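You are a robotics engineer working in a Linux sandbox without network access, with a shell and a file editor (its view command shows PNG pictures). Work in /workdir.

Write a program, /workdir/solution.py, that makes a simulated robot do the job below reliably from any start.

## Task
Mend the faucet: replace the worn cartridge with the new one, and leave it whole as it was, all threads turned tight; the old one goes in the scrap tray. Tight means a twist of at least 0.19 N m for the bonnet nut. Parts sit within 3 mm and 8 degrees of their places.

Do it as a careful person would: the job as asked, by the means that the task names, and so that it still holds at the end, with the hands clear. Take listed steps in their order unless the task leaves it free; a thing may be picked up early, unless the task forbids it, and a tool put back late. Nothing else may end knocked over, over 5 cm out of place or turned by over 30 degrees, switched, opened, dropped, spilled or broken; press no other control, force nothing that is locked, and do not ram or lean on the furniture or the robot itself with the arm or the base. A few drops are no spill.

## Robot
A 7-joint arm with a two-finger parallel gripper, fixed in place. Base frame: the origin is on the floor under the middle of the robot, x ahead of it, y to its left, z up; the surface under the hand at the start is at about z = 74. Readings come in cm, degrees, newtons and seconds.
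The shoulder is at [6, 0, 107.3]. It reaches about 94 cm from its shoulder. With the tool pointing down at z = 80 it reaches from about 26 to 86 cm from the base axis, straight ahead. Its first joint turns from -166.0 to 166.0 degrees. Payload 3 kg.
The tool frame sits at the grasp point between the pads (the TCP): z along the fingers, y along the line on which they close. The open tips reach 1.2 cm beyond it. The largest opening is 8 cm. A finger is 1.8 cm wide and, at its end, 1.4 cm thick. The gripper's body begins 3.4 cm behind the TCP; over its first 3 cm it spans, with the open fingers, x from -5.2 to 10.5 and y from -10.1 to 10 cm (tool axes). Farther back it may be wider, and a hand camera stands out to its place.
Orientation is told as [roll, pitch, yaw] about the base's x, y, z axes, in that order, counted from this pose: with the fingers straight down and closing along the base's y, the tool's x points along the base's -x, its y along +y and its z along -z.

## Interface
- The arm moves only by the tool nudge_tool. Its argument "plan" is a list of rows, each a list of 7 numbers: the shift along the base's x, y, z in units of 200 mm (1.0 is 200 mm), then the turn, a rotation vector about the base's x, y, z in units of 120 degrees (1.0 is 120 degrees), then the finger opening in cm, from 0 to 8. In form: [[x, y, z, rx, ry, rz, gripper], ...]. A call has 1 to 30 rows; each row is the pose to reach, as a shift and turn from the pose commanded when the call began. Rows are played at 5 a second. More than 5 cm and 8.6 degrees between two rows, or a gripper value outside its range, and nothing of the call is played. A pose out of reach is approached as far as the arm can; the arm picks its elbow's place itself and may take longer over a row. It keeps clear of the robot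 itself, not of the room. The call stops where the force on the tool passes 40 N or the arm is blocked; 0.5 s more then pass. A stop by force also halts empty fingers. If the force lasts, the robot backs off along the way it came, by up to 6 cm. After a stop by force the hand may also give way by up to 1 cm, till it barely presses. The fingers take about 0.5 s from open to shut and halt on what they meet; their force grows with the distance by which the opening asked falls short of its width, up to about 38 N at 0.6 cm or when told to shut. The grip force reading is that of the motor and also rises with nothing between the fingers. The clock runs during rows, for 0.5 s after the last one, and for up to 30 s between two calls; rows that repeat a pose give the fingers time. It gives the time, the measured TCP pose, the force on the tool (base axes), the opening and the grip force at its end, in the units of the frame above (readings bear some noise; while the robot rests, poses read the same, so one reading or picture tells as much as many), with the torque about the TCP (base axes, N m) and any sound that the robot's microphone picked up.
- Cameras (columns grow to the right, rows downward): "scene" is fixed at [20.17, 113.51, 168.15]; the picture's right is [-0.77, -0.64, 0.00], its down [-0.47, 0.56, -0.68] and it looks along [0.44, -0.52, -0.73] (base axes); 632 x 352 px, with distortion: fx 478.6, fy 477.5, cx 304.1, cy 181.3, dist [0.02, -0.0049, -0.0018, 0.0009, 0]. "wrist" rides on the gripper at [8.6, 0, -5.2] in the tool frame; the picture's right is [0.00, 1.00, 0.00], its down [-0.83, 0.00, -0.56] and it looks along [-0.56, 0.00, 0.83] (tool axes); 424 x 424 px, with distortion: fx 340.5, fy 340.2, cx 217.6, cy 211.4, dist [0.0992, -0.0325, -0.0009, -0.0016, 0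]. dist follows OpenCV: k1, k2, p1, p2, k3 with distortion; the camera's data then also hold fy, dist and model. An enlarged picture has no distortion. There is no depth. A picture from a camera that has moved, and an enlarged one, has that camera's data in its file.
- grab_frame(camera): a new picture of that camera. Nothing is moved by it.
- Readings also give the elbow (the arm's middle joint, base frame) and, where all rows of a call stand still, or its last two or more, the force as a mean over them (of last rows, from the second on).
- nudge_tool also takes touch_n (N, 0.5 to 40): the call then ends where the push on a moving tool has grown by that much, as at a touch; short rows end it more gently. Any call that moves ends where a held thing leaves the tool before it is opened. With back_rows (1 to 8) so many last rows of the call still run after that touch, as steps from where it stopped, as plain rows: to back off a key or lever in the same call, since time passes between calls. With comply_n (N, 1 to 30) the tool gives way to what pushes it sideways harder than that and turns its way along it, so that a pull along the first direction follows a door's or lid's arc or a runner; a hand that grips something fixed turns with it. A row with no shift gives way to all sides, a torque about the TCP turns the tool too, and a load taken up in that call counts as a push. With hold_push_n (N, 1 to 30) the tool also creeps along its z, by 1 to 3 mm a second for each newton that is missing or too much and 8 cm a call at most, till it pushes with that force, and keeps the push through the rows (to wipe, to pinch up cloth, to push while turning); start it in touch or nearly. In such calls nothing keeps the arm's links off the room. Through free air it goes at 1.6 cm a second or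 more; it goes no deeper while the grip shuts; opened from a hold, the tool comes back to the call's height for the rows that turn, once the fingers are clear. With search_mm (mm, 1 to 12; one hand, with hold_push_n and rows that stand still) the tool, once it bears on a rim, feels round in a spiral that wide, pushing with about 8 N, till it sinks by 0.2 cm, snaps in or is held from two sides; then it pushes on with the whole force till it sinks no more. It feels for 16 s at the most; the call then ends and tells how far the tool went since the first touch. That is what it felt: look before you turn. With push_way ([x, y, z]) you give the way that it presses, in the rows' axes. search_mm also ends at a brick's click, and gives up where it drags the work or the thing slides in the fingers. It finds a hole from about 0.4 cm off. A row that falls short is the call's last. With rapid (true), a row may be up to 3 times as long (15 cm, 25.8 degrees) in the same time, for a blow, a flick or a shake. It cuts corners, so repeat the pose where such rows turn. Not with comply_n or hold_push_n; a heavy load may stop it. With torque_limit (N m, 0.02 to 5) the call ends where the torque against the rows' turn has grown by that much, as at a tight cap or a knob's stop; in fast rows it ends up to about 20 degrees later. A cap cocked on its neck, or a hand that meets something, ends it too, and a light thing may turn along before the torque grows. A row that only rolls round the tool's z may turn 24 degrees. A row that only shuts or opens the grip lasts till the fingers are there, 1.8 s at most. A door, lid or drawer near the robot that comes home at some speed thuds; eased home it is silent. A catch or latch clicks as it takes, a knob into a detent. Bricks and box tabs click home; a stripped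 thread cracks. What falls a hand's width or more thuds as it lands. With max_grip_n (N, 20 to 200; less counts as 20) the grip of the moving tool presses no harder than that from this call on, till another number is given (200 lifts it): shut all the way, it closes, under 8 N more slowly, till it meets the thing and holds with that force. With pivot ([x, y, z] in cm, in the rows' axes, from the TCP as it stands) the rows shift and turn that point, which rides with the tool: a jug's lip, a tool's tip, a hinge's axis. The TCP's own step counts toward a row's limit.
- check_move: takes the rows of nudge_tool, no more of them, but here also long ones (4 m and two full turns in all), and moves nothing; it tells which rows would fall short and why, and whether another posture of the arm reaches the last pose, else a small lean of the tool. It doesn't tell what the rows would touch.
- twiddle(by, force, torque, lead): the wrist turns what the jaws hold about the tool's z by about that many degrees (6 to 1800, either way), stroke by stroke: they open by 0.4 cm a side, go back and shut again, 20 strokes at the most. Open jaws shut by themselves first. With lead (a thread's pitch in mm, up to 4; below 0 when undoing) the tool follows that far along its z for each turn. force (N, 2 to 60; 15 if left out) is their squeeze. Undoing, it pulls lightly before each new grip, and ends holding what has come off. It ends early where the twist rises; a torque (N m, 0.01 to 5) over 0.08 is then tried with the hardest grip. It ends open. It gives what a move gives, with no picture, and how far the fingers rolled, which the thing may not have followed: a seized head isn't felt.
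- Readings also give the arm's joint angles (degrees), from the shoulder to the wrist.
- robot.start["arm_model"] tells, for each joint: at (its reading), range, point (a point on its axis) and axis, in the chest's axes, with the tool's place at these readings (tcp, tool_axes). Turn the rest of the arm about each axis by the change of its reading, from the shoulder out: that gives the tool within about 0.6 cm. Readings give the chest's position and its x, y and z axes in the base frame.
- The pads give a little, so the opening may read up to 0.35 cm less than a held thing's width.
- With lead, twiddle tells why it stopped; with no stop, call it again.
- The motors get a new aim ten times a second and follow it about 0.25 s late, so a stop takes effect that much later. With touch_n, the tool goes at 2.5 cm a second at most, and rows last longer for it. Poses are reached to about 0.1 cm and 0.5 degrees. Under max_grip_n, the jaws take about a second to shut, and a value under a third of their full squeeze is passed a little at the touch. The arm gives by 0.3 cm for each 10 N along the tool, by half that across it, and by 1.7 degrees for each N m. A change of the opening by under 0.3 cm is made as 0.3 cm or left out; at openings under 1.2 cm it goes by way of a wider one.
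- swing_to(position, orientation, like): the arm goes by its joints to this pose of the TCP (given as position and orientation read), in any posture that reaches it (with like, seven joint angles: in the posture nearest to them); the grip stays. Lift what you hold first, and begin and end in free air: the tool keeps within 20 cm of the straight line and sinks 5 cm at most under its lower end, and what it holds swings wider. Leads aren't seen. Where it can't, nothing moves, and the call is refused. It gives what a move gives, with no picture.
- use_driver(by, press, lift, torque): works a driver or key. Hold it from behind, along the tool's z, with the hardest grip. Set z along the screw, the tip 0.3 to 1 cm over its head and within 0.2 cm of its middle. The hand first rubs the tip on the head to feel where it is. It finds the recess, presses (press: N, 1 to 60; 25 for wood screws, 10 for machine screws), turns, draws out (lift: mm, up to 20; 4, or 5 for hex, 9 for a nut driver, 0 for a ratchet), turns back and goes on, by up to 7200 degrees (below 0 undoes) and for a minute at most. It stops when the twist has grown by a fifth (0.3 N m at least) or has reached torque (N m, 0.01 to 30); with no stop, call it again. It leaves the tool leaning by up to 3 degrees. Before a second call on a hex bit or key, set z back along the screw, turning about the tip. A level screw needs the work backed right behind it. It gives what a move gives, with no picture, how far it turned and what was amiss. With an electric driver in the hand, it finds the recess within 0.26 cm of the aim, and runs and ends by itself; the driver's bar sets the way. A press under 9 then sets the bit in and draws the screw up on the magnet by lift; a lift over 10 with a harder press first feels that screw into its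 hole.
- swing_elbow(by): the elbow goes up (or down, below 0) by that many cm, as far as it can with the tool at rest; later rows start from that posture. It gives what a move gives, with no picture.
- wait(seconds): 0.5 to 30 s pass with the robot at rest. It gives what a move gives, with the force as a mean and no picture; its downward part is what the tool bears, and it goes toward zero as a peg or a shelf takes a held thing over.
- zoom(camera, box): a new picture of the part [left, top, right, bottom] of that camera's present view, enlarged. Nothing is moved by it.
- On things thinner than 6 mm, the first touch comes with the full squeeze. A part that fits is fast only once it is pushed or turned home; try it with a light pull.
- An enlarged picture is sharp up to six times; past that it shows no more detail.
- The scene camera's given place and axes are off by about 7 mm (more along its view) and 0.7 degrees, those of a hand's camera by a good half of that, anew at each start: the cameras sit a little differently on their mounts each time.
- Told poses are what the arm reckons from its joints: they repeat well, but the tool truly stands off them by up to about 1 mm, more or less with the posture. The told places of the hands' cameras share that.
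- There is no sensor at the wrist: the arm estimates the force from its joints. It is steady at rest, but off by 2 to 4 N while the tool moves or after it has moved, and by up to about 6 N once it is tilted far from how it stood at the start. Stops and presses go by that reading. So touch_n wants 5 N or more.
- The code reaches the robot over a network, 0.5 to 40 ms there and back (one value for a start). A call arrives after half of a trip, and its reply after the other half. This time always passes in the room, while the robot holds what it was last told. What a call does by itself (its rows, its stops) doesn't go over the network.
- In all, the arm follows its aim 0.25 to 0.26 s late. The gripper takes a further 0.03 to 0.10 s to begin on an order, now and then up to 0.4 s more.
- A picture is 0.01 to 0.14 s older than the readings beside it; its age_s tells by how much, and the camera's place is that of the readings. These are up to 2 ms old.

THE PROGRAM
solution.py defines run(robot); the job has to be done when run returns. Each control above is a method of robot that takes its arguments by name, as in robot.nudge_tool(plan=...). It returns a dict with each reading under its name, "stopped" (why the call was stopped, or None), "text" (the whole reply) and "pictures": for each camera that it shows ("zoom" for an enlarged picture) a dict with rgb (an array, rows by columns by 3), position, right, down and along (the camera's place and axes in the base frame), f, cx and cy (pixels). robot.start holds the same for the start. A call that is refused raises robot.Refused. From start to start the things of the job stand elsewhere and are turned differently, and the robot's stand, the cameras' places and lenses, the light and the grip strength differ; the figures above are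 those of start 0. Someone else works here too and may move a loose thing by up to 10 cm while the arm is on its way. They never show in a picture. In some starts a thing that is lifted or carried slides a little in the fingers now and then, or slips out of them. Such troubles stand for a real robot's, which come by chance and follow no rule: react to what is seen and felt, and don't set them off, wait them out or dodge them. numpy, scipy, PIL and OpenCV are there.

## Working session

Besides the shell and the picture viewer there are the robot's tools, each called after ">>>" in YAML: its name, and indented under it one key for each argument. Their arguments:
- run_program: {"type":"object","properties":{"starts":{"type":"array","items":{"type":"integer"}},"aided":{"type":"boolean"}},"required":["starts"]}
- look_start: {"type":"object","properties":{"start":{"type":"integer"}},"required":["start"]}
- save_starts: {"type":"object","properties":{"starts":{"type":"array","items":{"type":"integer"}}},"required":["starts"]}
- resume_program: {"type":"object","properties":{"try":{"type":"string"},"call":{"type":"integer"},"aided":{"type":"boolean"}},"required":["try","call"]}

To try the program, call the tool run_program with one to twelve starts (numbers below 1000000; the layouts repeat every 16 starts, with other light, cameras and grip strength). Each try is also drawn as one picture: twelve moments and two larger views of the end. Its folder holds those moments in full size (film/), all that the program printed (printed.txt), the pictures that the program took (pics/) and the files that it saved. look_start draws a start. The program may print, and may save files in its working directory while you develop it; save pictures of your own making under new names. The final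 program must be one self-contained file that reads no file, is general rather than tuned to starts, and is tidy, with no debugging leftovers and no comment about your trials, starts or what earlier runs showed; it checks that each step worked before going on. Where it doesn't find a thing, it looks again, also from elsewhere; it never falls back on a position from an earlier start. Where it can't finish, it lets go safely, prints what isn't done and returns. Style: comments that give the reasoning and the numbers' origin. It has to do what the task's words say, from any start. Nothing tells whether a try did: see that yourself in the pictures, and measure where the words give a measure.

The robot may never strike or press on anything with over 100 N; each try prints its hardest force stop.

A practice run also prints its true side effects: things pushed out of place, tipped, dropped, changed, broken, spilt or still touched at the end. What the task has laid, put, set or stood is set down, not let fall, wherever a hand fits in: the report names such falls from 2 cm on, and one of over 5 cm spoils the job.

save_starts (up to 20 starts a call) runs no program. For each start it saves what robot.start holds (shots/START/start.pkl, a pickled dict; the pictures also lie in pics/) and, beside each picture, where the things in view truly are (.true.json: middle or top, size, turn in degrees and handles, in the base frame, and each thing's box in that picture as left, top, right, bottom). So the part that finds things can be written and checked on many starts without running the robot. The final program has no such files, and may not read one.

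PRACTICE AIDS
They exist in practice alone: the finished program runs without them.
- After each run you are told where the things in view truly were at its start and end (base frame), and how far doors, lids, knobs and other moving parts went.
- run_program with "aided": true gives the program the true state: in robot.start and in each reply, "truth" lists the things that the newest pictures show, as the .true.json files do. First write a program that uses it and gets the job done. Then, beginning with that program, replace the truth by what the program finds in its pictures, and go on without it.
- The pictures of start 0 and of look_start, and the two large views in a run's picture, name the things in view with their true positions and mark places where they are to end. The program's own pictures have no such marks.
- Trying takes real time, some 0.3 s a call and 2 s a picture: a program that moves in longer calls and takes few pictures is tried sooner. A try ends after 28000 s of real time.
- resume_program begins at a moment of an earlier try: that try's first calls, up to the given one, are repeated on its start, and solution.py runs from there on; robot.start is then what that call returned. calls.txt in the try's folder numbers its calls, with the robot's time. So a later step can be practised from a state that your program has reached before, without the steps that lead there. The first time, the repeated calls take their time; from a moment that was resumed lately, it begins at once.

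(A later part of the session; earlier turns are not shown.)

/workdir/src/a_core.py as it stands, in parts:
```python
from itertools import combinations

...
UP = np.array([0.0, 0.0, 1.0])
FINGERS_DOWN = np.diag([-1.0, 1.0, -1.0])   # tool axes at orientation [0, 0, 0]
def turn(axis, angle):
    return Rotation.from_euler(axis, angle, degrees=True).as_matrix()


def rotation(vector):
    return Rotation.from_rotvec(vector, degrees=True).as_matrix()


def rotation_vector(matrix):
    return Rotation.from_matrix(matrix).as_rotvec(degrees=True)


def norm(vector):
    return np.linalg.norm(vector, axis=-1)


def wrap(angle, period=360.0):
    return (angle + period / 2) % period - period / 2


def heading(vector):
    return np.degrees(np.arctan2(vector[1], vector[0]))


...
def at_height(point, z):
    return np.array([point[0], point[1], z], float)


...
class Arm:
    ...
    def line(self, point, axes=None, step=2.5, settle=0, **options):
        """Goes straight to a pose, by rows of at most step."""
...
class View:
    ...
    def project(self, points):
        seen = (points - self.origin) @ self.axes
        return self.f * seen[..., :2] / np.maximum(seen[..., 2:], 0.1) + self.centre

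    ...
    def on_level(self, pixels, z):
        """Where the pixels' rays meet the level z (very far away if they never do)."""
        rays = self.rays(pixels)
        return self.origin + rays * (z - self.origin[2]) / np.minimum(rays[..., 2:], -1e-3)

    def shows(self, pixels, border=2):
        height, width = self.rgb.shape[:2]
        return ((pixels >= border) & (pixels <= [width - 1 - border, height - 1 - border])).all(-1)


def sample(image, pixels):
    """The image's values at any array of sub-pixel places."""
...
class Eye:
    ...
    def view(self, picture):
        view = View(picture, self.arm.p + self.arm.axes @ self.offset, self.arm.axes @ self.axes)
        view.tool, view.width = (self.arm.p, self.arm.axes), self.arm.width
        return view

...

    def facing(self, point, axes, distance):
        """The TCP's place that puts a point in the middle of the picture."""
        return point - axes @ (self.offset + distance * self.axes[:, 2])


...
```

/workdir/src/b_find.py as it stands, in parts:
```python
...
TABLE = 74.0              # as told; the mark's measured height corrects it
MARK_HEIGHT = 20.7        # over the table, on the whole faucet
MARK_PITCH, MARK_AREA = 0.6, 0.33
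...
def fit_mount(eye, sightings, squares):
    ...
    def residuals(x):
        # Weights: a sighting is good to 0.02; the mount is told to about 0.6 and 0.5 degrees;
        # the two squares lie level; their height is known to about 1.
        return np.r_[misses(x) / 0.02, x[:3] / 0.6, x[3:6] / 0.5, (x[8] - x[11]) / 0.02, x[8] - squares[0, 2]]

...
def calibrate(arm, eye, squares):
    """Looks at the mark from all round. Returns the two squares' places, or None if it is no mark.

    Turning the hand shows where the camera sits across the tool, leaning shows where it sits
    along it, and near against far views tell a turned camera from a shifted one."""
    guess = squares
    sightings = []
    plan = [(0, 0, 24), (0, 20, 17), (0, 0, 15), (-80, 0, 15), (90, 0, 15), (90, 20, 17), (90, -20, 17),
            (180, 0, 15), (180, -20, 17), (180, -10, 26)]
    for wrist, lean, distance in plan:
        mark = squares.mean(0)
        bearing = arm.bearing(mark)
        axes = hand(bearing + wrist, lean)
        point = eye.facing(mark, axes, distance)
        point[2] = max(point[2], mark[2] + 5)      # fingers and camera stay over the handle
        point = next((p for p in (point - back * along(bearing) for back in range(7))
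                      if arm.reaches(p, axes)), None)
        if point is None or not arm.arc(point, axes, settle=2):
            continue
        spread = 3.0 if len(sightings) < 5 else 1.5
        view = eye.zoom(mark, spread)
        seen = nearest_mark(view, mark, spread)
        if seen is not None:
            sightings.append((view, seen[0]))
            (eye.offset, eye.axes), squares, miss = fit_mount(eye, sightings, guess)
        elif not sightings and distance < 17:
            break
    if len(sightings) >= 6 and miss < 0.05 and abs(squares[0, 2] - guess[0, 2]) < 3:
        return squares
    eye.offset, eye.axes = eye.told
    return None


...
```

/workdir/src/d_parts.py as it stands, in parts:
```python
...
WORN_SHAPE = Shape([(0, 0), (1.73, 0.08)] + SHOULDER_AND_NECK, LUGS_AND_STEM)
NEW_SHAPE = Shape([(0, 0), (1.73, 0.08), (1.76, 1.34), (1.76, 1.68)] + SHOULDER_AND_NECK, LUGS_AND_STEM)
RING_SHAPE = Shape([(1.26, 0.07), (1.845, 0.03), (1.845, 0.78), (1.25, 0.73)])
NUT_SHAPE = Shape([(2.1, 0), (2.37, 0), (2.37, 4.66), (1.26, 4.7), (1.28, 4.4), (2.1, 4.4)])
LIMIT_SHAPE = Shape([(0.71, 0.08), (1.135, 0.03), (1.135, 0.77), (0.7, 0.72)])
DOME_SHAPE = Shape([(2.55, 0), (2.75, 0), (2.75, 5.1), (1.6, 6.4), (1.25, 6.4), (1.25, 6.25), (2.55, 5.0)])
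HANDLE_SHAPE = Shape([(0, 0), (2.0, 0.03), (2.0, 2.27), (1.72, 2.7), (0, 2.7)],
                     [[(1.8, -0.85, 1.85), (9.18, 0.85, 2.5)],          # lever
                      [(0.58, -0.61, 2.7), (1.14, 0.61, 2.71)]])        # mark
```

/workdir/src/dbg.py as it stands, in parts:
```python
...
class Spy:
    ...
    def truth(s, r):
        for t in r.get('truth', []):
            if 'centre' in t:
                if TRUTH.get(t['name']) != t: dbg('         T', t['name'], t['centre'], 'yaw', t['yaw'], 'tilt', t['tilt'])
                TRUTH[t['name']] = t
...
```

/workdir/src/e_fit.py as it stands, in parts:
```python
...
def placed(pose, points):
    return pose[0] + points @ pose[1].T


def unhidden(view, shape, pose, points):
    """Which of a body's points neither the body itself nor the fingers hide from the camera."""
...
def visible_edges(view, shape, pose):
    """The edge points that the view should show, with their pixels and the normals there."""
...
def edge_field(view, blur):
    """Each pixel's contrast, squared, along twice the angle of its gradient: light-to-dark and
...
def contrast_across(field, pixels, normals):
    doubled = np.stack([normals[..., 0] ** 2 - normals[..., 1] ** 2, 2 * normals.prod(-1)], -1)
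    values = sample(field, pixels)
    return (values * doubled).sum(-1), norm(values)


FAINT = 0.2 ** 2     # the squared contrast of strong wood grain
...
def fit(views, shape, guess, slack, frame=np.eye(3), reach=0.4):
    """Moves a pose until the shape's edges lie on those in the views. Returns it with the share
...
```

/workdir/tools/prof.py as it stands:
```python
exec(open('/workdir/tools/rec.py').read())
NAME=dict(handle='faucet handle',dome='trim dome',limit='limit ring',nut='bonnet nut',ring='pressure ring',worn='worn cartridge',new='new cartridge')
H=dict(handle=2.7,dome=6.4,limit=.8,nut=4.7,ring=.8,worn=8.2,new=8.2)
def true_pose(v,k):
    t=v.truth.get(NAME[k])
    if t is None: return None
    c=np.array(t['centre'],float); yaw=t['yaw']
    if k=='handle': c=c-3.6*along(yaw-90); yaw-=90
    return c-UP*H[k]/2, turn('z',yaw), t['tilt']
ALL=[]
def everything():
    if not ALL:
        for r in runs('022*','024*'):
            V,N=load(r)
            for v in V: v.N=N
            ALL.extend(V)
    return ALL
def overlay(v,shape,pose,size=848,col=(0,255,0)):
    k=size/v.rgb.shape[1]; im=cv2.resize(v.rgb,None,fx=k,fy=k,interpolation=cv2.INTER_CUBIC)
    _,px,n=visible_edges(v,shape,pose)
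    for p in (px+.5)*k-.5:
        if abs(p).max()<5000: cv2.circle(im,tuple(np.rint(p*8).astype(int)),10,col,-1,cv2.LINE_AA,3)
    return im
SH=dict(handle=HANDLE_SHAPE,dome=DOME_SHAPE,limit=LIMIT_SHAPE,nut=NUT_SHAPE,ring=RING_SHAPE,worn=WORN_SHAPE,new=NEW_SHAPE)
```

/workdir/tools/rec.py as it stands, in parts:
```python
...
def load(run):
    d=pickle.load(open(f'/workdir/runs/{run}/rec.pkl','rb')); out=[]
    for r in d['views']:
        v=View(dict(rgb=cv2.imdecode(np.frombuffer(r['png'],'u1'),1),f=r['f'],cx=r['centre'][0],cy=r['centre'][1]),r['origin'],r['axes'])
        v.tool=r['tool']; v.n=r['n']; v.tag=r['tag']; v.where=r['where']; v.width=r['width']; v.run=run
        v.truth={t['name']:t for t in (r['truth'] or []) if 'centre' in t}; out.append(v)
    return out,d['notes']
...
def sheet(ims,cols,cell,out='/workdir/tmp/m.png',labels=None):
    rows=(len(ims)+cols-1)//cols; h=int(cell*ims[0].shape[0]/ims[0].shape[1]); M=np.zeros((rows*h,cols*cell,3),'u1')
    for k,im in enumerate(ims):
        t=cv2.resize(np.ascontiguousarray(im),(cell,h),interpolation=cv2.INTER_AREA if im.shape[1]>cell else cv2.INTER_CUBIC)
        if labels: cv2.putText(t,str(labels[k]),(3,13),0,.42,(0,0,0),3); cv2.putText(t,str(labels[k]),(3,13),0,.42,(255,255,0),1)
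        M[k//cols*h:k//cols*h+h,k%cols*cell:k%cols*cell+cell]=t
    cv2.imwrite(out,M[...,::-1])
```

View /workdir/tmp/m.png

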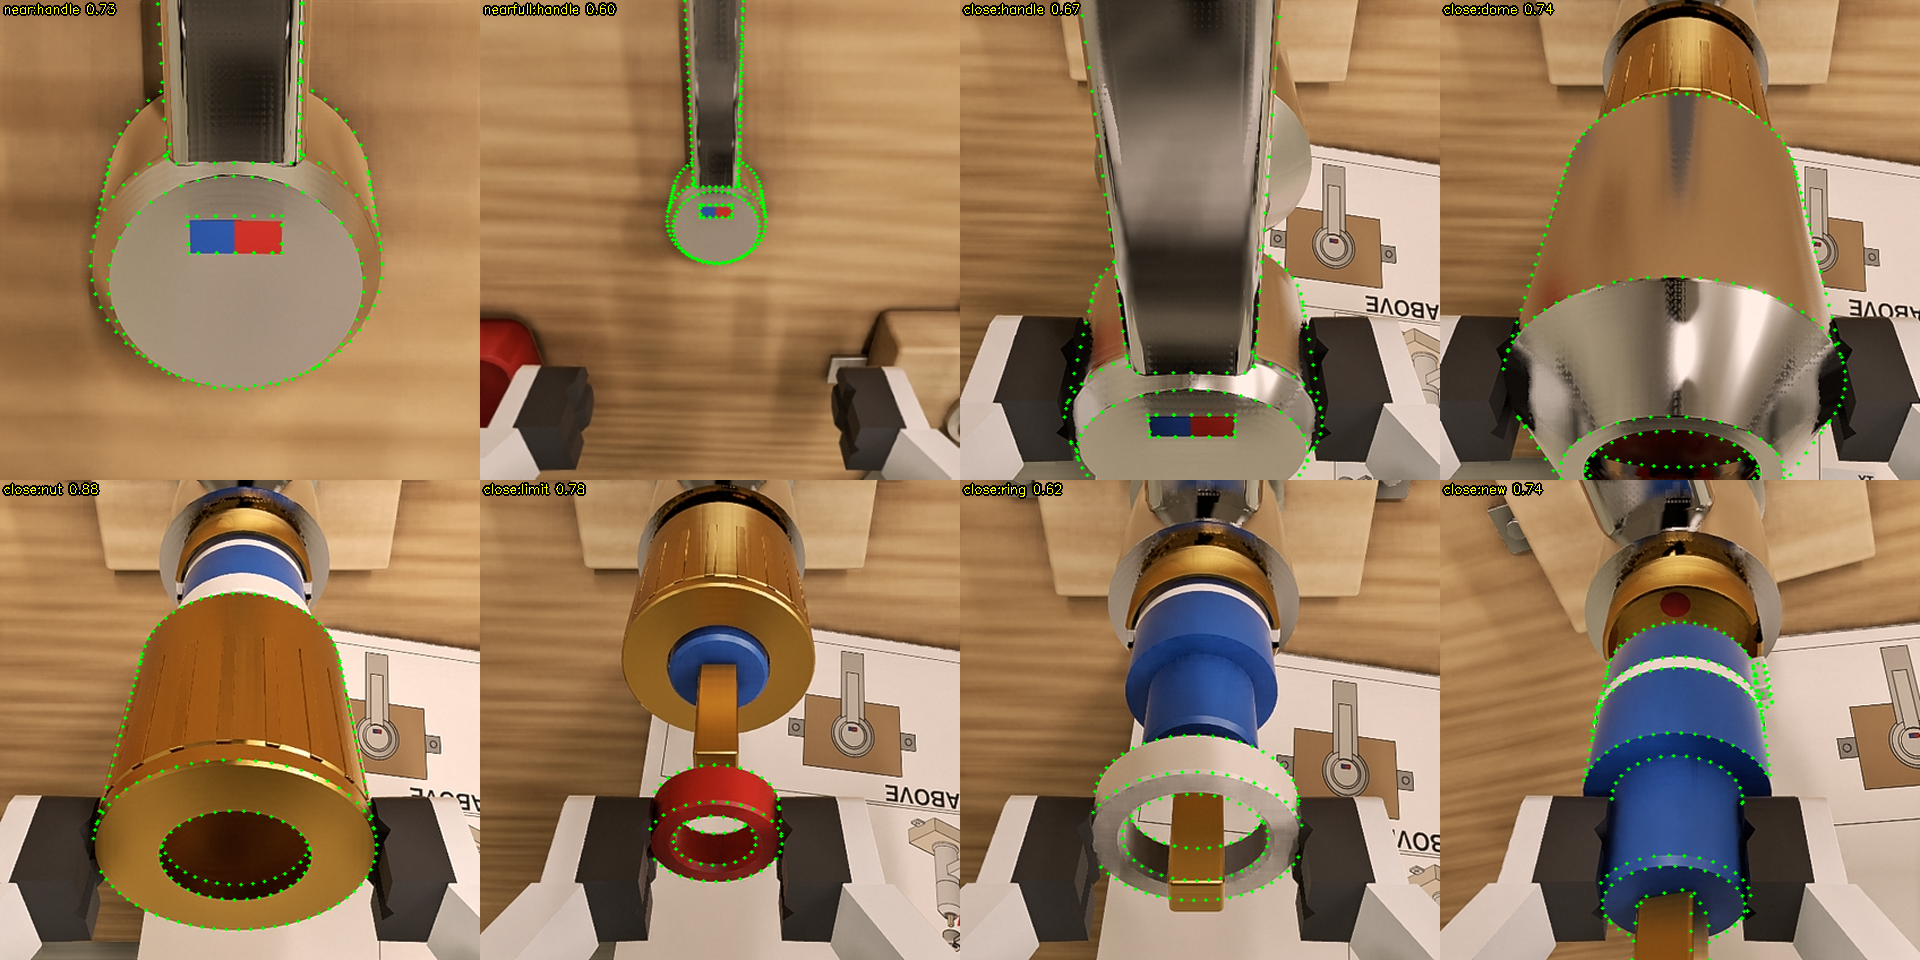

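```bash
cd /workdir && cat > tmp/a.py <<'E'
exec(open('/workdir/tools/prof.py').read())
A=everything()
def tint(rgb):
    L=np.log(rgb.astype(np.float32)+15); return np.stack([L[...,0]-L[...,2], 2*L[...,1]-L[...,0]-L[...,2], L.mean(-1)],-1)
wood={}
for r in set(v.run for v in A):
    wood[r]=np.median(np.vstack([tint(v.rgb[:300:4,::4]).reshape(-1,3) for v in A if v.run==r and v.tag=='survey']),0)
print(np.array(list(wood.values())).round(2).tolist())
C={k:[] for k in list(SH)+['bg']}
for v in A:
    t=v.tag.split(':')[0]
    if t not in('wide','nearfull','lost','parked'): continue
    T=tint(cv2.GaussianBlur(v.rgb,(0,0),1))-wood[v.run]
    if t=='parked' and v.tag.split(':')[1] in('limit','ring'): C['bg'].append(np.vstack([T[:80:4,::4].reshape(-1,3),T[::4,:80:4].reshape(-1,3)]))
    for k,sh in SH.items():
        tp=true_pose(v,k)
        if tp is None or tp[2]>0 or tp[0][2]>75 or (t=='parked' and v.tag.split(':')[1]!=k): continue
        m=unhidden(v,sh,tp[:2],sh.skin); px=v.project(placed(tp,sh.skin[m]))
        if len(px) and v.shows(px).all(): C[k].append(sample(T,px))
ims=[]
for k,c in C.items():
    c=np.vstack(c); Hh,_,_=np.histogram2d(c[:,1],c[:,0],bins=(120,200),range=((-1.6,.8),(-2.5,1.5)))
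    im=cv2.applyColorMap((255*(Hh/Hh.max())**.4).astype('u1')[::-1],cv2.COLORMAP_INFERNO)[...,::-1]; im=cv2.resize(im,None,fx=2.25,fy=2.25,interpolation=cv2.INTER_NEAREST).copy()
    for u in np.arange(-2,1.5,.5): cv2.line(im,(int((u+2.5)*112.5),0),(int((u+2.5)*112.5),270),(90,90,90) if u else (0,200,0))
    for u in np.arange(-1.5,.8,.5): cv2.line(im,(0,int((.8-u)*112.5)),(450,int((.8-u)*112.5)),(90,90,90) if u else (0,200,0))
    ims.append(im); print(k,'u',np.percentile(c[:,0],[2,10,50,90,98]),'v',np.percentile(c[:,1],[2,10,50,90,98]),'l',np.percentile(c[:,2],[2,10,50,90,98]))
sheet(ims,4,450,labels=list(C))
E
python3 tmp/a.py
```

```text
[[0.5, 0.14000000059604645, 5.03000020980835], [0.38999998569488525, 0.15000000596046448, 5.099999904632568], [0.5699999928474426, 0.20000000298023224, 4.960000038146973], [0.5799999833106995, 0.11999999731779099, 5.039999961853027], [0.4300000071525574, 0.1899999976158142, 5.130000114440918], [0.47999998927116394, 0.17000000178813934, 5.059999942779541], [0.6000000238418579, 0.1599999964237213, 5.039999961853027], [0.5199999809265137, 0.20000000298023224, 4.900000095367432], [0.5099999904632568, 0.11999999731779099, 5.050000190734863], [0.5799999833106995, 0.11999999731779099, 4.989999771118164], [0.5600000023841858, 0.1899999976158142, 5.119999885559082], [0.5699999928474426, 0.17000000178813934, 4.989999771118164], [0.5199999809265137, 0.15000000596046448, 5.110000133514404]]
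handle u [-0.54 -0.33 -0.14  0.18  0.29] v [-0.71 -0.15 -0.04 -0.01  0.02] l [-0.83 -0.58 -0.23  0.01  0.12]
dome u [-0.39 -0.31  0.1   0.24  0.34] v [-0.15 -0.1  -0.02  0.01  0.1 ] l [-1.19 -0.8  -0.24  0.02  0.24]
limit u [0.24 0.47 0.74 0.92 1.06] v [-1.24 -1.17 -0.96 -0.49 -0.24] l [-1.32 -0.96 -0.55 -0.32 -0.19]
nut u [0.12 0.25 0.59 0.83 0.99] v [-0.13 -0.01  0.2   0.38  0.42] l [-1.57 -1.36 -0.55 -0.27 -0.14]
ring u [-0.52 -0.49 -0.39 -0.21  0.01] v [-0.17 -0.16 -0.14 -0.11 -0.05] l [-0.39 -0.09  0.3   0.48  0.57]
worn u [-0.26 -0.13  0.23  0.48  0.73] v [-0.93 -0.54 -0.11  0.21  0.34] l [-1.63 -1.32 -0.9  -0.46 -0.09]
new u [-1.74 -1.57 -0.53  0.5   0.9 ] v [-0.41 -0.37 -0.24  0.13  0.36] l [-1.14 -0.92 -0.58 -0.13  0.13]
bg u [-0.12 -0.07  0.02  0.11  0.16] v [-0.02 -0.01  0.01  0.02  0.03] l [-0.29 -0.17  0.01  0.2   0.28]
```

View /workdir/tmp/m.png

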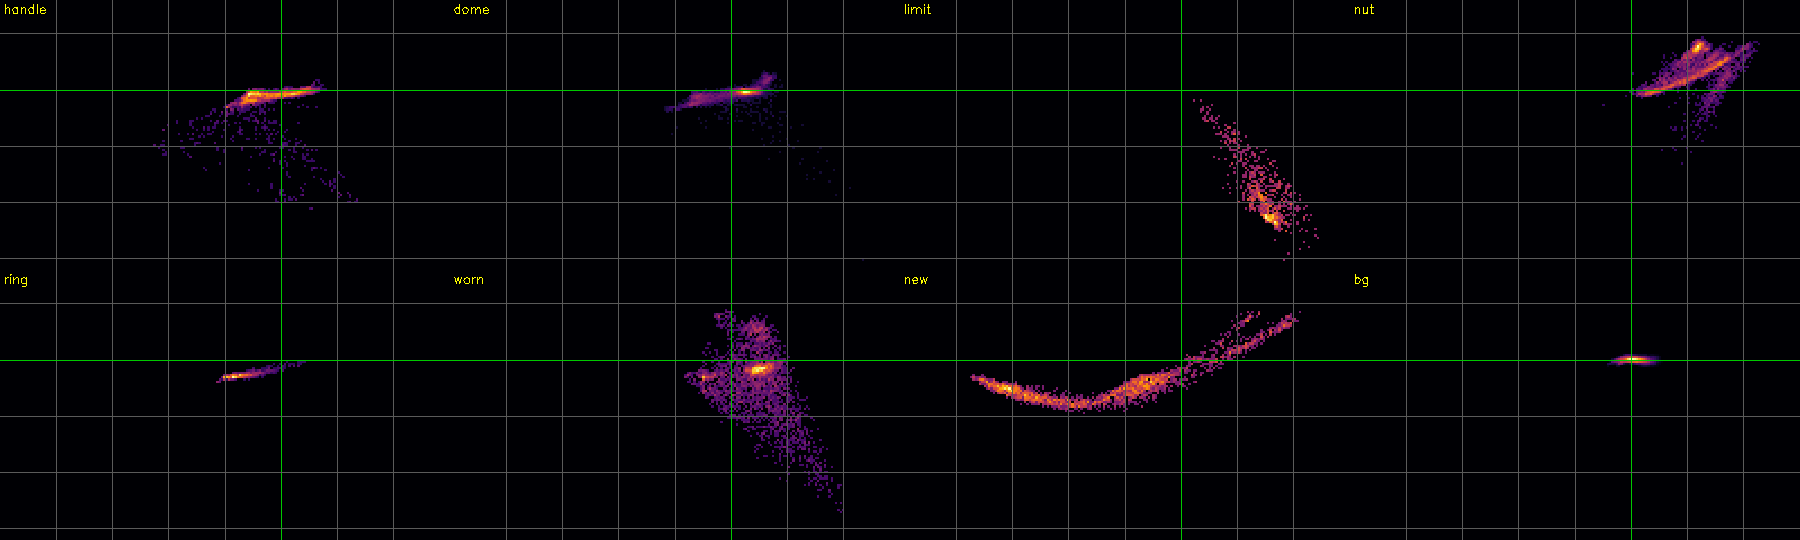

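```bash
cd /workdir && cat >> src/d_parts.py <<'E'


def tint(rgb):
    """Warmth, greenness and lightness, as logarithms: another light only adds a constant to them."""
    r, g, b = np.moveaxis(np.log(np.asarray(rgb, np.float32) + 15), -1, 0)
    return np.stack([r - b, 2 * g - r - b, (r + g + b) / 3], -1)


# Colours are told against the table's wood, which stays within 0.16 in warmth and 0.03 in greenness.
COLOURS = {
    'chrome': lambda warm, green, light: (abs(warm + 0.4) < 0.24) & (abs(green + 0.08) < 0.15),
    'white': lambda warm, green, light: (abs(warm + 0.45) < 0.25) & (light > -0.3),
    'red': lambda warm, green, light: (warm > 0.2) & (green < -0.4),
    'brass': lambda warm, green, light: (warm > 0.28) & (green > 0.04),
    'blue': lambda warm, green, light: warm < -0.7,
    'brown': lambda warm, green, light: (abs(warm - 0.2) < 0.3) & (abs(green + 0.22) < 0.17),
}


def spins(step, period=360):
    return [turn('z', angle) for angle in np.arange(0, period, step)]


def lying(tilt, rolls=(np.eye(3),)):
    return [yaw @ turn('y', tilt) @ roll for yaw in spins(12) for roll in rolls]


UPRIGHT, UPSIDE_DOWN = np.eye(3), turn('x', 180)


@dataclass(eq=False)
class Part:
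    name: str
    shape: Shape
    colour: str
    coloured: float     # the least share of its surface that shows the colour
    seat: float         # height of its foot over the table, in the faucet
    grip: float         # the TCP's height over its foot when it is held
    width: float        # there, between the pads
    rests: list         # the ways in which it can lie on a table
    period: float = 0   # after this turn it is the same again; 0 if it is round


CARTRIDGE_RESTS = spins(15, 180) + lying(96, spins(90, 180))     # lying, it tips onto its stem
HANDLE = Part('handle', HANDLE_SHAPE, 'chrome', 0.2, 17.95, 1.9, 4.0, period=360,
              rests=[yaw @ turn('x', roll) for roll in (0, 90, 180, 270) for yaw in spins(8)])
DOME = Part('dome', DOME_SHAPE, 'chrome', 0.08, 11.5, 5.2, 5.5, [UPRIGHT, UPSIDE_DOWN] + lying(90))
LIMIT = Part('limit ring', LIMIT_SHAPE, 'red', 0.5, 17.1, 1.35, 2.3, [UPRIGHT] + lying(90)[:15])
NUT = Part('bonnet nut', NUT_SHAPE, 'brass', 0.3, 11.6, 5.1, 4.8, [UPRIGHT, UPSIDE_DOWN] + lying(90))
RING = Part('pressure ring', RING_SHAPE, 'white', 0.3, 15.1, 1.5, 3.7, [UPRIGHT] + lying(90)[:15])
WORN = Part('worn cartridge', WORN_SHAPE, 'brown', 0.15, 11.7, 5.0, 2.4, CARTRIDGE_RESTS, period=180)
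NEW = Part('new cartridge', NEW_SHAPE, 'blue', 0.2, 11.7, 5.0, 2.4, CARTRIDGE_RESTS, period=180)
E
cat >> src/e_fit.py <<'E'


def coloured(view, colour, wood):
    if colour not in view.fields:
        tints = tint(cv2.GaussianBlur(view.rgb, (0, 0), 1)) - wood
        view.fields[colour] = COLOURS[colour](*np.moveaxis(tints, -1, 0)).astype(np.float32)
    return view.fields[colour]


def colour_scores(view, part, mask, axes, places):
    """For each place, 1 if enough of the part's surface would show its colour, else less."""
    skin = part.shape.skin[::len(part.shape.skin) // 80 + 1]
    skin = skin[unhidden(view, part.shape, (places.mean(0), axes), skin)]
    pixels = view.project(places[:, None] + skin @ axes.T)
    share = sample(mask, pixels).sum(1) / np.maximum(view.shows(pixels).sum(1), 5)
    return np.minimum(share / part.coloured, 1)


def edge_scores(view, shape, axes, places):
    """For each place, how well the shape's edges agree with the view's, to within about 0.2."""
    points, pixels, normals = visible_edges(view, shape, (places.mean(0), axes))
    every = len(points) // 100 + 1
    pixels = view.project(places[:, None] + points[::every] @ axes.T)
    blur = max(1.0, round(0.09 * view.f / norm(places.mean(0) - view.origin)))
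    across, total = contrast_across(edge_field(view, blur), pixels, normals[::every])
    return (across / (total + FAINT)).sum(1) / max(pixels.shape[1], 20)


def recognise(view, part, wood, options, slack, frame=np.eye(3), tries=8):
    """Tries the part at all options, which are (axes, places), fits the most promising
    ones and returns the best pose with its score from 0 to 1."""
    mask = coloured(view, part.colour, wood)
    rough = []
    for axes, places in options:
        scores = edge_scores(view, part.shape, axes, places) * colour_scores(view, part, mask, axes, places)
        rough.append((scores.max(), (places[scores.argmax()], axes)))
    rough.sort(key=lambda entry: -entry[0])
    fits = []
    for _, guess in rough[:tries]:
        pose, found = fit([view], part.shape, guess, slack, frame, reach=0.25)
        fits.append((pose, found * colour_scores(view, part, mask, pose[1], pose[0][None])[0]))
    return max(fits, key=lambda entry: entry[1])


def grid(*spans, step=0.3):
    """Offsets along x, y and z, each within its span either way."""
    lines = [step * np.arange(-round(span / step), round(span / step) + 1) for span in spans]
    return np.stack(np.meshgrid(*lines), -1).reshape(-1, 3)


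def resting(part, point, within):
    """Options for a part that rests on the level of a point, its bulk within a distance of it."""
    options = []
    for axes in part.rests:
        body = part.shape.points @ axes.T
        options.append((axes, point - at_height(body.mean(0), body[:, 2].min()) + grid(within, within, 0)))
    return options


def blobs(view, part, wood, level):
    """Points on the table where a patch of the part's colour and size lies, the plainest first."""
    size = part.shape.radius
    cells = view.on_level(view.centre, level + size / 2) + grid(30, 30, 0, step=0.25).reshape(241, 241, 3)
    pixels = view.project(cells)
    mask = sample(coloured(view, part.colour, wood), pixels) * view.shows(pixels).astype(np.float32)
    inner, outer = (cv2.GaussianBlur(mask, (0, 0), spread * size / 0.25) for spread in (0.7, 1.8))
    standing_out = inner - 1.5 * outer
    peaks = (standing_out == cv2.dilate(standing_out, np.ones((17, 17)))) & (standing_out > 0.02)
    return [at_height(cell, level) for cell in cells[peaks][np.argsort(-standing_out[peaks])]]
E
sed -i 's/^from itertools import combinations/from dataclasses import dataclass\nfrom itertools import combinations/' src/a_core.py
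cat >> tools/prof.py <<'E'
PT=dict(handle=HANDLE,dome=DOME,limit=LIMIT,nut=NUT,ring=RING,worn=WORN,new=NEW)
WOOD={}
def wood_of(v):
    if v.run not in WOOD: WOOD[v.run]=np.median(np.vstack([tint(w.rgb[:300:4,::4]).reshape(-1,3) for w in everything() if w.run==v.run and w.tag=='survey']),0)
    return WOOD[v.run]
def tilt_of(R): return np.degrees(np.arccos(np.clip(R[2,2],-1,1)))
E
cat > tmp/a.py <<'E'
exec(open('/workdir/tools/prof.py').read())
import time
A=everything()
for k in sys.argv[1:]:
    P=PT[k]; out=[]; t0=time.time(); neg=[]
    for v in A:
        if v.tag not in ('wide:'+k,'near:'+k) and not (v.tag=='lost' and v.truth.get(NAME[k]) and v.truth[NAME[k]]['centre'][2]<80 and v.n%2==0): continue
        tp=true_pose(v,k)
        if tp is None or norm(v.project(tp[0])-212)>260: continue
        lev=v.N['F'][2]; c=np.array(v.truth[NAME[k]]['centre'])
        B=blobs(v,P,wood_of(v),lev)[:4] if not v.tag.startswith('near') else [at_height(c,lev)+[.4,-.3,0]]
        res=[recognise(v,P,wood_of(v),resting(P,b,3.3 if k=='handle' else 2.4),[.5,.5,.05,1,1,10]) for b in B]
        err=[norm((placed(p,P.shape.middle+([3.6,0,0] if k=='handle' else 0))-c)[:2]) for p,s in res]
        good=[i for i,e in enumerate(err) if e<2]; neg+=[s for (p,s),e in zip(res,err) if e>=2]
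        if not good: print('  MISS',v.run,v.tag,len(B),np.round(err,1)); continue
        i=max(good,key=lambda i:res[i][1]); p,s=res[i]; dy=wrap(heading(p[1][:,0])-heading(tp[1][:,0]),P.period) if P.period else 0
        out.append((i,err[i],s,dy,tilt_of(p[1])-tp[2],v.tag.startswith('near')))
        if err[i]>.3 or abs(dy)>3 or abs(out[-1][4])>5: print('  ',v.run,v.tag,np.array(out[-1]),tp[2])
    o=np.array(out); 
    for m in (0,1):
        q=o[o[:,5]==m]
        if len(q): print(k,['wide','near'][m],len(q),'rank',q[:,0].max(),'err %.2f'%q[:,1].mean(),'score',np.percentile(q[:,2],[0,20,50]),'yaw sd %.1f'%q[:,3].std())
    print('   neg',np.sort(neg)[::-1][:5],'%.1fs'%((time.time()-t0)/len(o)))
E
export OMP_NUM_THREADS=1; (python3 tmp/a.py ring limit nut dome new > tmp/o1 2>&1 & python3 tmp/a.py handle  > tmp/o2 2>&1; wait; cat tmp/o1 tmp/o2)
```

```text
  MISS 024_start49 wide:ring 4 [19.6 34.3 35.3 38.4]
  MISS 024_start51 wide:ring 4 [24.4 31.1 35.7 47. ]
  MISS 024_start55 wide:ring 4 [20.6 23.1 14.2 16.8]
  MISS 024_start60 wide:ring 4 [22.  15.3 32.8 34.2]
ring wide 10 rank 3.0 err 0.14 score [0.62 0.65 0.67] yaw sd 0.0
ring near 10 rank 0.0 err 0.08 score [0.6  0.89 0.9 ] yaw sd 0.0
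   neg [0.61 0.61 0.61 0.61 0.61] 0.7s
   024_start59 wide:limit [0.   0.33 0.77 0.   0.4  0.  ] 0
limit wide 9 rank 0.0 err 0.14 score [0.61 0.68 0.73] yaw sd 0.0
limit near 8 rank 0.0 err 0.08 score [0.85 0.89 0.9 ] yaw sd 0.0
   neg [0.61 0.56 0.52 0.49 0.48] 0.4s
nut wide 10 rank 0.0 err 0.11 score [0.43 0.48 0.66] yaw sd 0.0
nut near 8 rank 0.0 err 0.07 score [0.49 0.8  0.82] yaw sd 0.0
   neg [0.61 0.27 0.2  0.14 0.09] 0.7s
dome wide 7 rank 0.0 err 0.12 score [0.5  0.56 0.57] yaw sd 0.0
dome near 7 rank 0.0 err 0.06 score [0.68 0.71 0.72] yaw sd 0.0
   neg [0.52 0.51 0.49 0.47 0.44] 1.4s
   022_start48 wide:new [ 0.    0.22  0.5  29.25  2.02  0.  ] 0
   024_start51 wide:new [0.   0.03 0.45 6.81 0.68 0.  ] 0
   024_start57 wide:new [  0.     0.11   0.59 -15.55   0.88   0.  ] 0
   024_start58 lost [ 0.    0.07  0.4  -4.2   1.28  0.  ] 0
   024_start58 lost [ 0.    0.08  0.4  86.75  1.1   0.  ] 0
   024_start60 near:new [ 0.    0.13  0.8  -3.85  0.23  1.  ] 0
new wide 12 rank 0.0 err 0.14 score [0.4  0.46 0.51] yaw sd 25.5
new near 10 rank 0.0 err 0.09 score [0.64 0.79 0.8 ] yaw sd 1.8
   neg [0.52 0.44 0.44 0.17 0.16] 1.7s
   024_start49 lost [  0.     1.5    0.47   1.14 178.53   0.  ] 0
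   024_start49 lost [  0.     1.46   0.48   1.45 178.46   0.  ] 0
   024_start51 lost [ 1.    0.44  0.41 -1.25  2.41  0.  ] 0
   024_start51 lost [ 1.    0.43  0.41 -1.5   2.6   0.  ] 0
   024_start55 wide:handle [  1.     0.46   0.42  -1.4  178.11   0.  ] 0
   024_start55 lost [  1.     0.36   0.32 -91.47  -0.74   0.  ] 90
   024_start55 lost [  0.     0.5    0.31 -91.81  -1.11   0.  ] 90
   024_start57 wide:handle [  0.     0.7    0.52  -1.55 179.25   0.  ] 0
handle wide 17 rank 2.0 err 0.42 score [0.31 0.42 0.48] yaw sd 29.5
handle near 7 rank 0.0 err 0.09 score [0.68 0.69 0.73] yaw sd 0.9
   neg [0.61 0.52 0.51 0.49 0.49] 6.4s
```

```bash
cd /workdir && cat > tmp/a.py <<'E'
exec(open('/workdir/tools/prof.py').read())
import time
A=everything()
for k in sys.argv[1:]:
    P=PT[k]; out=[]; t0=time.time()
    for v in A:
        if v.tag not in [t+':'+k for t in('held','carried','taken','over','close')] or v.width<1: continue
        tp=true_pose(v,k)
        if tp is None: continue
        p,T=v.tool; R0=T@FINGERS_DOWN@turn('z',180)
        if k in('new','worn'): R0=turn('z',wrap(heading(tp[1][:,0])-heading(R0[:,0]),180)+5)@R0
        opts=[]
        for t in (0,-12,12,-24,24):
            for s in ([0,-12,12] if P.period else [0]):
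                R=rotation(T[:,1]*t)@R0@turn('z',s); opts.append((R,p-R@(UP*P.grip)+(grid(.9,0,1.2)@T.T)))
        pose,s=recognise(v,P,wood_of(v),opts,[.3,.1,.3,2,8,8],T,tries=4)
        c=np.array(v.truth[NAME[k]]['centre'])+UP*(v.N['F'][2]-74); e=(placed(pose,P.shape.middle+([3.6,0,0] if k=='handle' else 0))-c)@T
        rel=(placed(pose,UP*P.grip)-p)@T; tl=rotation_vector(R0.T@pose[1])
        dy=wrap(heading(pose[1][:,0])-heading(tp[1][:,0]),P.period) if P.period else 0
        out.append([*e,dy,tilt_of(pose[1])-tp[2],s])
        if v.tag.startswith('taken') and '-v' in os.environ.get('V',''): print('    ',v.run,rel,tl[:2])
        if norm(e)>.3 or abs(dy)>3 or abs(out[-1][4])>3.5 or s<.5: print('  ',v.run,v.tag,np.array(out[-1]),tp[2],rel)
    o=np.array(out); print(k,len(o),'median',np.median(o,0),'sd',o.std(0),'%.1fs'%((time.time()-t0)/len(o)))
E
export OMP_NUM_THREADS=1; (python3 tmp/a.py ring limit nut dome  > tmp/o1 2>&1 & python3 tmp/a.py handle new worn > tmp/o2 2>&1; wait; cat tmp/o1 tmp/o2)
```

```text
   024_start50 held:ring [-0.32 -0.02  0.47  0.    0.74  0.69] 0 [-0.3  -0.05  0.46]
   024_start50 carried:ring [-0.27 -0.    0.42  0.    0.59  0.83] 0 [-0.24 -0.06  0.4 ]
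   024_start51 held:ring [-0.52  0.03  0.78  0.    0.2   0.61] 0 [-0.51 -0.02  0.82]
   024_start51 carried:ring [-0.5  -0.03  0.74  0.    0.5   0.82] 0 [-0.5  -0.01  0.83]
   024_start51 taken:ring [-0.45 -0.01  0.7   0.    0.31  0.86] 0 [-0.47 -0.01  0.67]
   024_start51 over:ring [-0.52  0.01  0.76  0.    0.54  0.62] 0 [-0.55 -0.03  0.71]
   024_start51 close:ring [-0.55  0.01  0.82  0.    0.42  0.69] 0 [-0.54 -0.01  0.72]
   024_start57 held:ring [-0.21 -0.05  0.29  0.    0.78  0.54] 0 [-0.18 -0.06  0.28]
   024_start57 over:ring [-0.18 -0.01  0.26  0.    0.59  0.5 ] 0 [-0.13 -0.05  0.24]
ring 49 median [-0.04 -0.01  0.04  0.    0.5   0.73] sd [0.17 0.06 0.26 0.   0.2  0.12] 0.1s
   022_start48 held:limit [-0.27 -0.09  0.1   0.    2.09  0.83] 0 [-0.09 -0.02  0.12]
   024_start49 held:limit [-0.37 -0.02  0.3   0.    1.14  0.81] 0 [-0.31  0.04  0.34]
   024_start49 carried:limit [-0.32  0.    0.31  0.    0.14  0.86] 1 [-0.26  0.03  0.3 ]
   024_start50 held:limit [-0.58 -0.01  0.65  0.    1.97  0.84] 0 [-0.51 -0.06  0.55]
   024_start50 carried:limit [-0.17 -0.09  0.29  0.    1.08  0.85] 0 [-0.16 -0.06  0.26]
   024_start51 held:limit [-0.66 -0.06  0.83  0.    0.38  0.79] 0 [-0.6  -0.    0.83]
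   024_start51 carried:limit [-0.65 -0.02  0.8   0.    1.33  0.85] 0 [-0.57 -0.01  0.83]
   024_start57 held:limit [-0.47 -0.06  0.49  0.    2.04  0.84] 0 [-0.38 -0.03  0.43]
   024_start57 over:limit [-0.35 -0.02  0.43  0.    2.14  0.83] 0 [-0.3  -0.04  0.48]
   024_start57 close:limit [-0.36  0.01  0.45  0.    2.12  0.84] 0 [-0.29 -0.04  0.47]
   024_start60 held:limit [-0.5  -0.08  0.3   0.    3.4   0.8 ] 0 [-0.37  0.    0.32]
limit 45 median [-0.13 -0.02  0.12  0.    1.08  0.85] sd [0.18 0.05 0.22 0.   0.75 0.03] 0.1s
   024_start50 held:nut [-0.26 -0.08  0.34  0.    0.66  0.88] 0 [-0.25 -0.07 -0.01]
   024_start50 carried:nut [-0.23 -0.09  0.34  0.    0.79  0.87] 0 [-0.23 -0.06 -0.02]
   024_start51 held:nut [-0.49 -0.    0.74  0.    0.44  0.87] 0 [-0.48 -0.01  0.3 ]
   024_start51 carried:nut [-0.5   0.    0.74  0.    0.51  0.86] 0 [-0.49 -0.01  0.3 ]
   024_start57 over:nut [-0.14 -0.03  0.28  0.    0.5   0.86] 0 [-0.07 -0.04  0.2 ]
nut 45 median [-0.02 -0.03  0.    0.    0.5   0.86] sd [0.12 0.05 0.2  0.   0.25 0.03] 0.2s
   024_start49 carried:dome [-0.23  0.05  0.24  0.    0.66  0.64] 0 [-0.07  0.02  0.18]
   024_start50 held:dome [-0.26 -0.11  0.36  0.    0.73  0.72] 0 [-0.22 -0.06  0.33]
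   024_start50 carried:dome [-0.25 -0.1   0.39  0.    0.96  0.66] 0 [-0.23 -0.06  0.33]
   024_start51 held:dome [-0.4   0.    0.7   0.    0.62  0.71] 0 [-0.43 -0.01  0.72]
   024_start51 carried:dome [-0.45  0.08  0.73  0.    0.66  0.63] 0 [-0.46 -0.01  0.74]
dome 45 median [-0.03 -0.03 -0.02  0.    0.64  0.72] sd [0.11 0.06 0.19 0.   0.25 0.04] 0.2s
   024_start49 held:handle [-0.27  0.01  0.17  0.25  0.75  0.73] 3 [-0.12  0.02 -0.05]
   024_start49 carried:handle [-0.28 -0.    0.29  0.51  1.94  0.72] 3 [-0.18  0.02 -0.04]
   024_start50 held:handle [-0.42 -0.06  0.42 -0.97  1.08  0.69] 3 [-0.26 -0.07  0.16]
   024_start50 carried:handle [-0.64  0.    0.65 -0.87  3.34  0.68] 3 [-0.45 -0.06  0.21]
   024_start51 held:handle [-0.74 -0.01  0.79 -0.22  0.77  0.67] 3 [-0.57 -0.01  0.56]
   024_start51 carried:handle [-0.77 -0.04  0.97 -0.12  2.79  0.69] 3 [-0.64 -0.01  0.55]
   024_start52 held:handle [-0.27 -0.03  0.18  0.41  1.42  0.67] 3 [-0.1   0.02 -0.09]
   024_start52 over:handle [-0.32 -0.03  0.17  0.64  0.27  0.6 ] 1 [-0.24  0.03  0.09]
   024_start53 carried:handle [-0.25 -0.04  0.05 -0.6   3.91  0.7 ] 3 [ 0.08 -0.01 -0.43]
   024_start54 taken:handle [-0.47  0.    0.19  0.61  1.73  0.67] 1 [-0.32  0.02  0.02]
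   024_start57 held:handle [-0.21 -0.04  0.33 -0.58  1.41  0.7 ] 3 [-0.21 -0.05  0.03]
   024_start57 carried:handle [-0.32 -0.05  0.4  -0.47  1.9   0.71] 4 [-0.3  -0.05  0.04]
   024_start57 taken:handle [-0.28 -0.03  0.37  0.47  1.33  0.72] 0 [-0.3  -0.02  0.24]
   024_start57 over:handle [-0.33 -0.05  0.36  0.02  0.5   0.68] 0 [-0.36 -0.05  0.28]
   024_start57 close:handle [-0.29  0.04  0.37 -0.05  0.73  0.67] 0 [-0.31 -0.04  0.25]
   024_start58 held:handle [-0.34  0.07  0.29 -0.38  0.72  0.68] 3 [-0.22 -0.03  0.07]
   024_start58 carried:handle [-0.37  0.06  0.31 -0.19  1.61  0.7 ] 3 [-0.27 -0.02  0.08]
   024_start59 carried:handle [-0.26 -0.11  0.12  1.    0.1   0.77] 4 [-0.18  0.01 -0.16]
handle 42 median [-0.23 -0.03  0.11  0.04  0.91  0.69] sd [0.15 0.05 0.22 0.48 0.98 0.03] 0.3s
   022_start48 taken:new [ 0.04 -0.16 -0.05 -4.61  0.51  0.8 ] 0 [ 0.03 -0.04 -0.05]
   022_start48 over:new [-0.03 -0.14 -0.03 -4.45  0.27  0.77] 0 [ 0.04 -0.04 -0.06]
   022_start48 close:new [ 0.03 -0.19  0.01 -5.65  0.39  0.79] 0 [ 0.02 -0.04 -0.04]
   024_start51 taken:new [-0.41 -0.01  0.72 -4.15  0.44  0.8 ] 0 [-0.44 -0.01  0.72]
   024_start51 over:new [-0.55  0.01  0.76 -5.3   0.4   0.77] 0 [-0.45 -0.01  0.72]
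   024_start51 close:new [-0.46  0.04  0.74 -4.45  0.63  0.79] 0 [-0.45 -0.01  0.72]
   024_start55 taken:new [-0.06 -0.    0.01  3.07  0.74  0.79] 0 [-0.1   0.01  0.01]
   024_start55 close:new [-0.02 -0.01  0.07  4.81  0.6   0.77] 0 [-0.11  0.01  0.01]
   024_start57 taken:new [-0.17  0.04  0.22  4.17  0.8   0.85] 0 [-0.09 -0.04  0.2 ]
   024_start57 over:new [-0.09 -0.02  0.21  4.03  0.45  0.78] 0 [-0.11 -0.04  0.21]
   024_start57 close:new [-0.11 -0.05  0.28  4.02  0.55  0.79] 0 [-0.11 -0.04  0.21]
   024_start59 taken:new [ -0.06  -0.22   0.24 -10.31  15.87   0.25] 0 [-0.1  -0.1   0.28]
   024_start59 over:new [-0.51 -0.37  0.58 21.57 21.14  0.21] 1 [-0.48 -0.01  0.8 ]
   024_start59 close:new [ 0.05 -0.37 -0.25 22.72 20.68  0.25] 1 [ 0.13 -0.04 -0.03]
   024_start60 taken:new [-0.   -0.15 -0.05  3.74  0.7   0.83] 0 [ 0.08  0.   -0.08]
   024_start60 close:new [-0.06 -0.03 -0.06  5.15  0.66  0.81] 0 [ 0.07  0.01 -0.07]
new 30 median [-0.06 -0.03  0.02  1.41  0.51  0.79] sd [0.17 0.11 0.27 6.66 5.68 0.17] 0.5s
   022_start48 held:worn [ 0.01 -0.06 -0.08  5.14  0.2   0.72] 0 [ 0.02 -0.03 -0.07]
   022_start48 carried:worn [ 0.06 -0.19 -0.07 -7.21  0.22  0.7 ] 0 [ 0.04 -0.04 -0.09]
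   024_start49 held:worn [-0.2   0.02  0.22  4.95  0.36  0.7 ] 0 [-0.09  0.03  0.21]
   024_start49 carried:worn [-0.19  0.06  0.2   9.83  0.61  0.69] 0 [-0.07  0.04  0.19]
   024_start51 held:worn [-0.45  0.02  0.77 -7.39  0.18  0.75] 0 [-0.48 -0.02  0.75]
   024_start51 carried:worn [-0.51  0.    0.73  5.74  0.27  0.73] 0 [-0.48  0.    0.75]
   024_start52 held:worn [-0.04  0.02 -0.03  5.79  0.61  0.76] 0 [-0.    0.04  0.02]
   024_start52 carried:worn [-0.05 -0.03  0.1   6.6   0.59  0.77] 0 [-0.02  0.04  0.03]
   024_start53 held:worn [ 0.13 -0.   -0.14 -6.57  0.54  0.76] 0 [ 0.22 -0.01 -0.18]
   024_start53 carried:worn [ 0.06 -0.07 -0.17  5.46  0.62  0.76] 0 [ 0.22  0.   -0.18]
   024_start54 held:worn [ 0.06 -0.03 -0.15 -7.64  0.56  0.76] 0 [ 0.08  0.02 -0.1 ]
   024_start54 carried:worn [ 0.02  0.05 -0.13  6.23  0.54  0.73] 0 [ 0.09  0.03 -0.11]
   024_start55 held:worn [-0.03 -0.07  0.06 -5.57  0.19  0.72] 0 [ 0.05 -0.01  0.02]
   024_start55 carried:worn [-0.1   0.02 -0.01  6.71  0.59  0.71] 0 [0.05 0.   0.08]
   024_start57 held:worn [-0.11 -0.03  0.21 -7.32  0.36  0.73] 0 [-0.17 -0.05  0.23]
   024_start57 carried:worn [-0.06  0.02  0.19 -4.62  0.36  0.76] 0 [-0.14 -0.04  0.28]
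   024_start59 held:worn [ 0.04 -0.02  0.04 -5.63  0.37  0.73] 0 [-0.08  0.    0.06]
   024_start59 carried:worn [ 0.   -0.02  0.03 -5.29  0.38  0.76] 0 [-0.07 -0.    0.06]
worn 18 median [-0.04 -0.01  0.04  0.17  0.37  0.73] sd [0.17 0.05 0.26 6.43 0.16 0.03] 0.4s
```

```bash
cd /workdir && python3 - <<'E'
s=open('/workdir/src/a_core.py').read()
s=s.replace('''    def facing(self, point, axes, distance):
        """The TCP's place that puts a point in the middle of the picture."""
        return point - axes @ (self.offset + distance * self.axes[:, 2])
''','''    def facing(self, point, axes, distance, right=0.0, down=0.0):
        """The TCP's place that puts a point in the middle of the picture, or that far beside
        it, as shares of the distance."""
        return point - axes @ (self.offset + distance * self.axes @ [right, down, 1])
''')
open('/workdir/src/a_core.py','w').write(s)
s=open('/workdir/src/b_find.py').read()
s=s.replace('''    Turning the hand shows where the camera sits across the tool, leaning shows where it sits
    along it, and near against far views tell a turned camera from a shifted one."""''','''    Turning and leaning the hand show where the camera sits across its view, sightings near the
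    picture's edges show where it sits along it, and near against far views tell a turned
    camera from a shifted one."""''')
s=s.replace('''    plan = [(0, 0, 24), (0, 20, 17), (0, 0, 15), (-80, 0, 15), (90, 0, 15), (90, 20, 17), (90, -20, 17),
            (180, 0, 15), (180, -20, 17), (180, -10, 26)]
    for wrist, lean, distance in plan:''','''    plan = [(0, 0, 24, 0, 0), (0, 20, 17, 0, 0), (0, 0, 15, 0, 0), (0, 0, 15, 0.4, 0), (0, 0, 15, -0.4, 0),
            (0, 0, 14, 0, -0.4), (-80, 0, 15, 0, 0), (90, 0, 15, 0.4, 0), (90, 20, 17, -0.4, 0), (90, -20, 17, 0, 0),
            (180, 0, 15, 0, 0), (180, -20, 17, 0, 0), (180, -10, 26, 0, 0)]
    for wrist, lean, distance, right, down in plan:''')
s=s.replace("point = eye.facing(mark, axes, distance)\n","point = eye.facing(mark, axes, distance, right, down)\n")
s=s.replace("spread = 3.0 if len(sightings) < 5 else 1.5","spread = 3.0 if len(sightings) < 7 else 1.5").replace("len(sightings) >= 6 and","len(sightings) >= 9 and").replace("MARK_HEIGHT = 20.7  ","MARK_HEIGHT = 20.79 ")
s=s.replace("x[:3] / 0.6, x[3:6] / 0.5","x[:3] / 0.7, x[3:6] / 0.5").replace("told to about 0.6 and","told to about 0.7 and")
open('/workdir/src/b_find.py','w').write(s)
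E
cat > tmp/a.py <<'E'
exec(open('/workdir/tools/prof.py').read())
A=everything(); D={}
for r in sorted(set(v.run for v in A)):
    d=[]
    for v in A:
        if v.run!=r or v.tag.split(':')[0] not in('held','taken') or v.width<1: continue
        k=v.tag.split(':')[1]
        if k not in('nut','dome','worn'): continue
        tp=true_pose(v,k); P=PT[k]
        if tp is None or tp[2]>2: continue
        p=tp[0]+UP*(v.N['F'][2]-74); a=v.axes[:,2]
        pose,s=recognise(v,P,wood_of(v),[(tp[1],p+np.arange(-1.2,1.2,.1)[:,None]*a)],[.3,.3,.3,2,2,2],tries=1); d.append((pose[0]-p)@a)
    D[r]=float(np.median(d)) if d else 0; print(r,np.round(d,2))
pickle.dump(D,open('tmp/depth.pkl','wb'))
E
python3 tmp/a.py
python3 - <<'E'
s=open('/workdir/tools/prof.py').read()
s=s.replace("            for v in V: v.N=N\n","            d=pickle.load(open('/workdir/tmp/depth.pkl','rb')).get(r,0)\n            for v in V: v.N=N; v.origin=v.origin-d*v.axes[:,2]\n")
open('/workdir/tools/prof.py','w').write(s)
E
cat > tmp/a.py <<'E'
exec(open('/workdir/tools/prof.py').read())
A=everything(); ims=[]
v=[v for v in A if v.run=='024_start55' and v.tag=='lost'][0]
b=at_height(v.truth['faucet handle']['centre'],74)
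pose,s=recognise(v,HANDLE,wood_of(v),resting(HANDLE,b,3),[.5,.5,.05,1,1,10]); ims.append(overlay(v,HANDLE.shape,pose,2120)[:500,750:1450]); ims.append(cv2.resize(v.rgb,None,fx=5,fy=5,interpolation=cv2.INTER_CUBIC)[:500,750:1450])
sheet(ims,2,700)
E
python3 tmp/a.py
```

```text
022_start48 [-0.01 -0.   -0.07 -0.03 -0.02]
024_start49 [0.22 0.24 0.29]
024_start50 [0.47 0.44]
024_start51 [0.84 0.9  0.88]
024_start52 [ 0.03  0.04 -0.01  0.1   0.06]
024_start53 [-0.11 -0.27 -0.17 -0.15 -0.14]
024_start54 [-0.12 -0.1  -0.17  0.01 -0.07]
024_start55 [ 0.06 -0.    0.06  0.06  0.04]
024_start56 [-0.01 -0.  ]
024_start57 [0.23 0.27 0.22 0.3  0.25]
024_start58 []
024_start59 [0.02 0.05 0.01 0.06 0.1 ]
024_start60 [0.03 0.  ]
```

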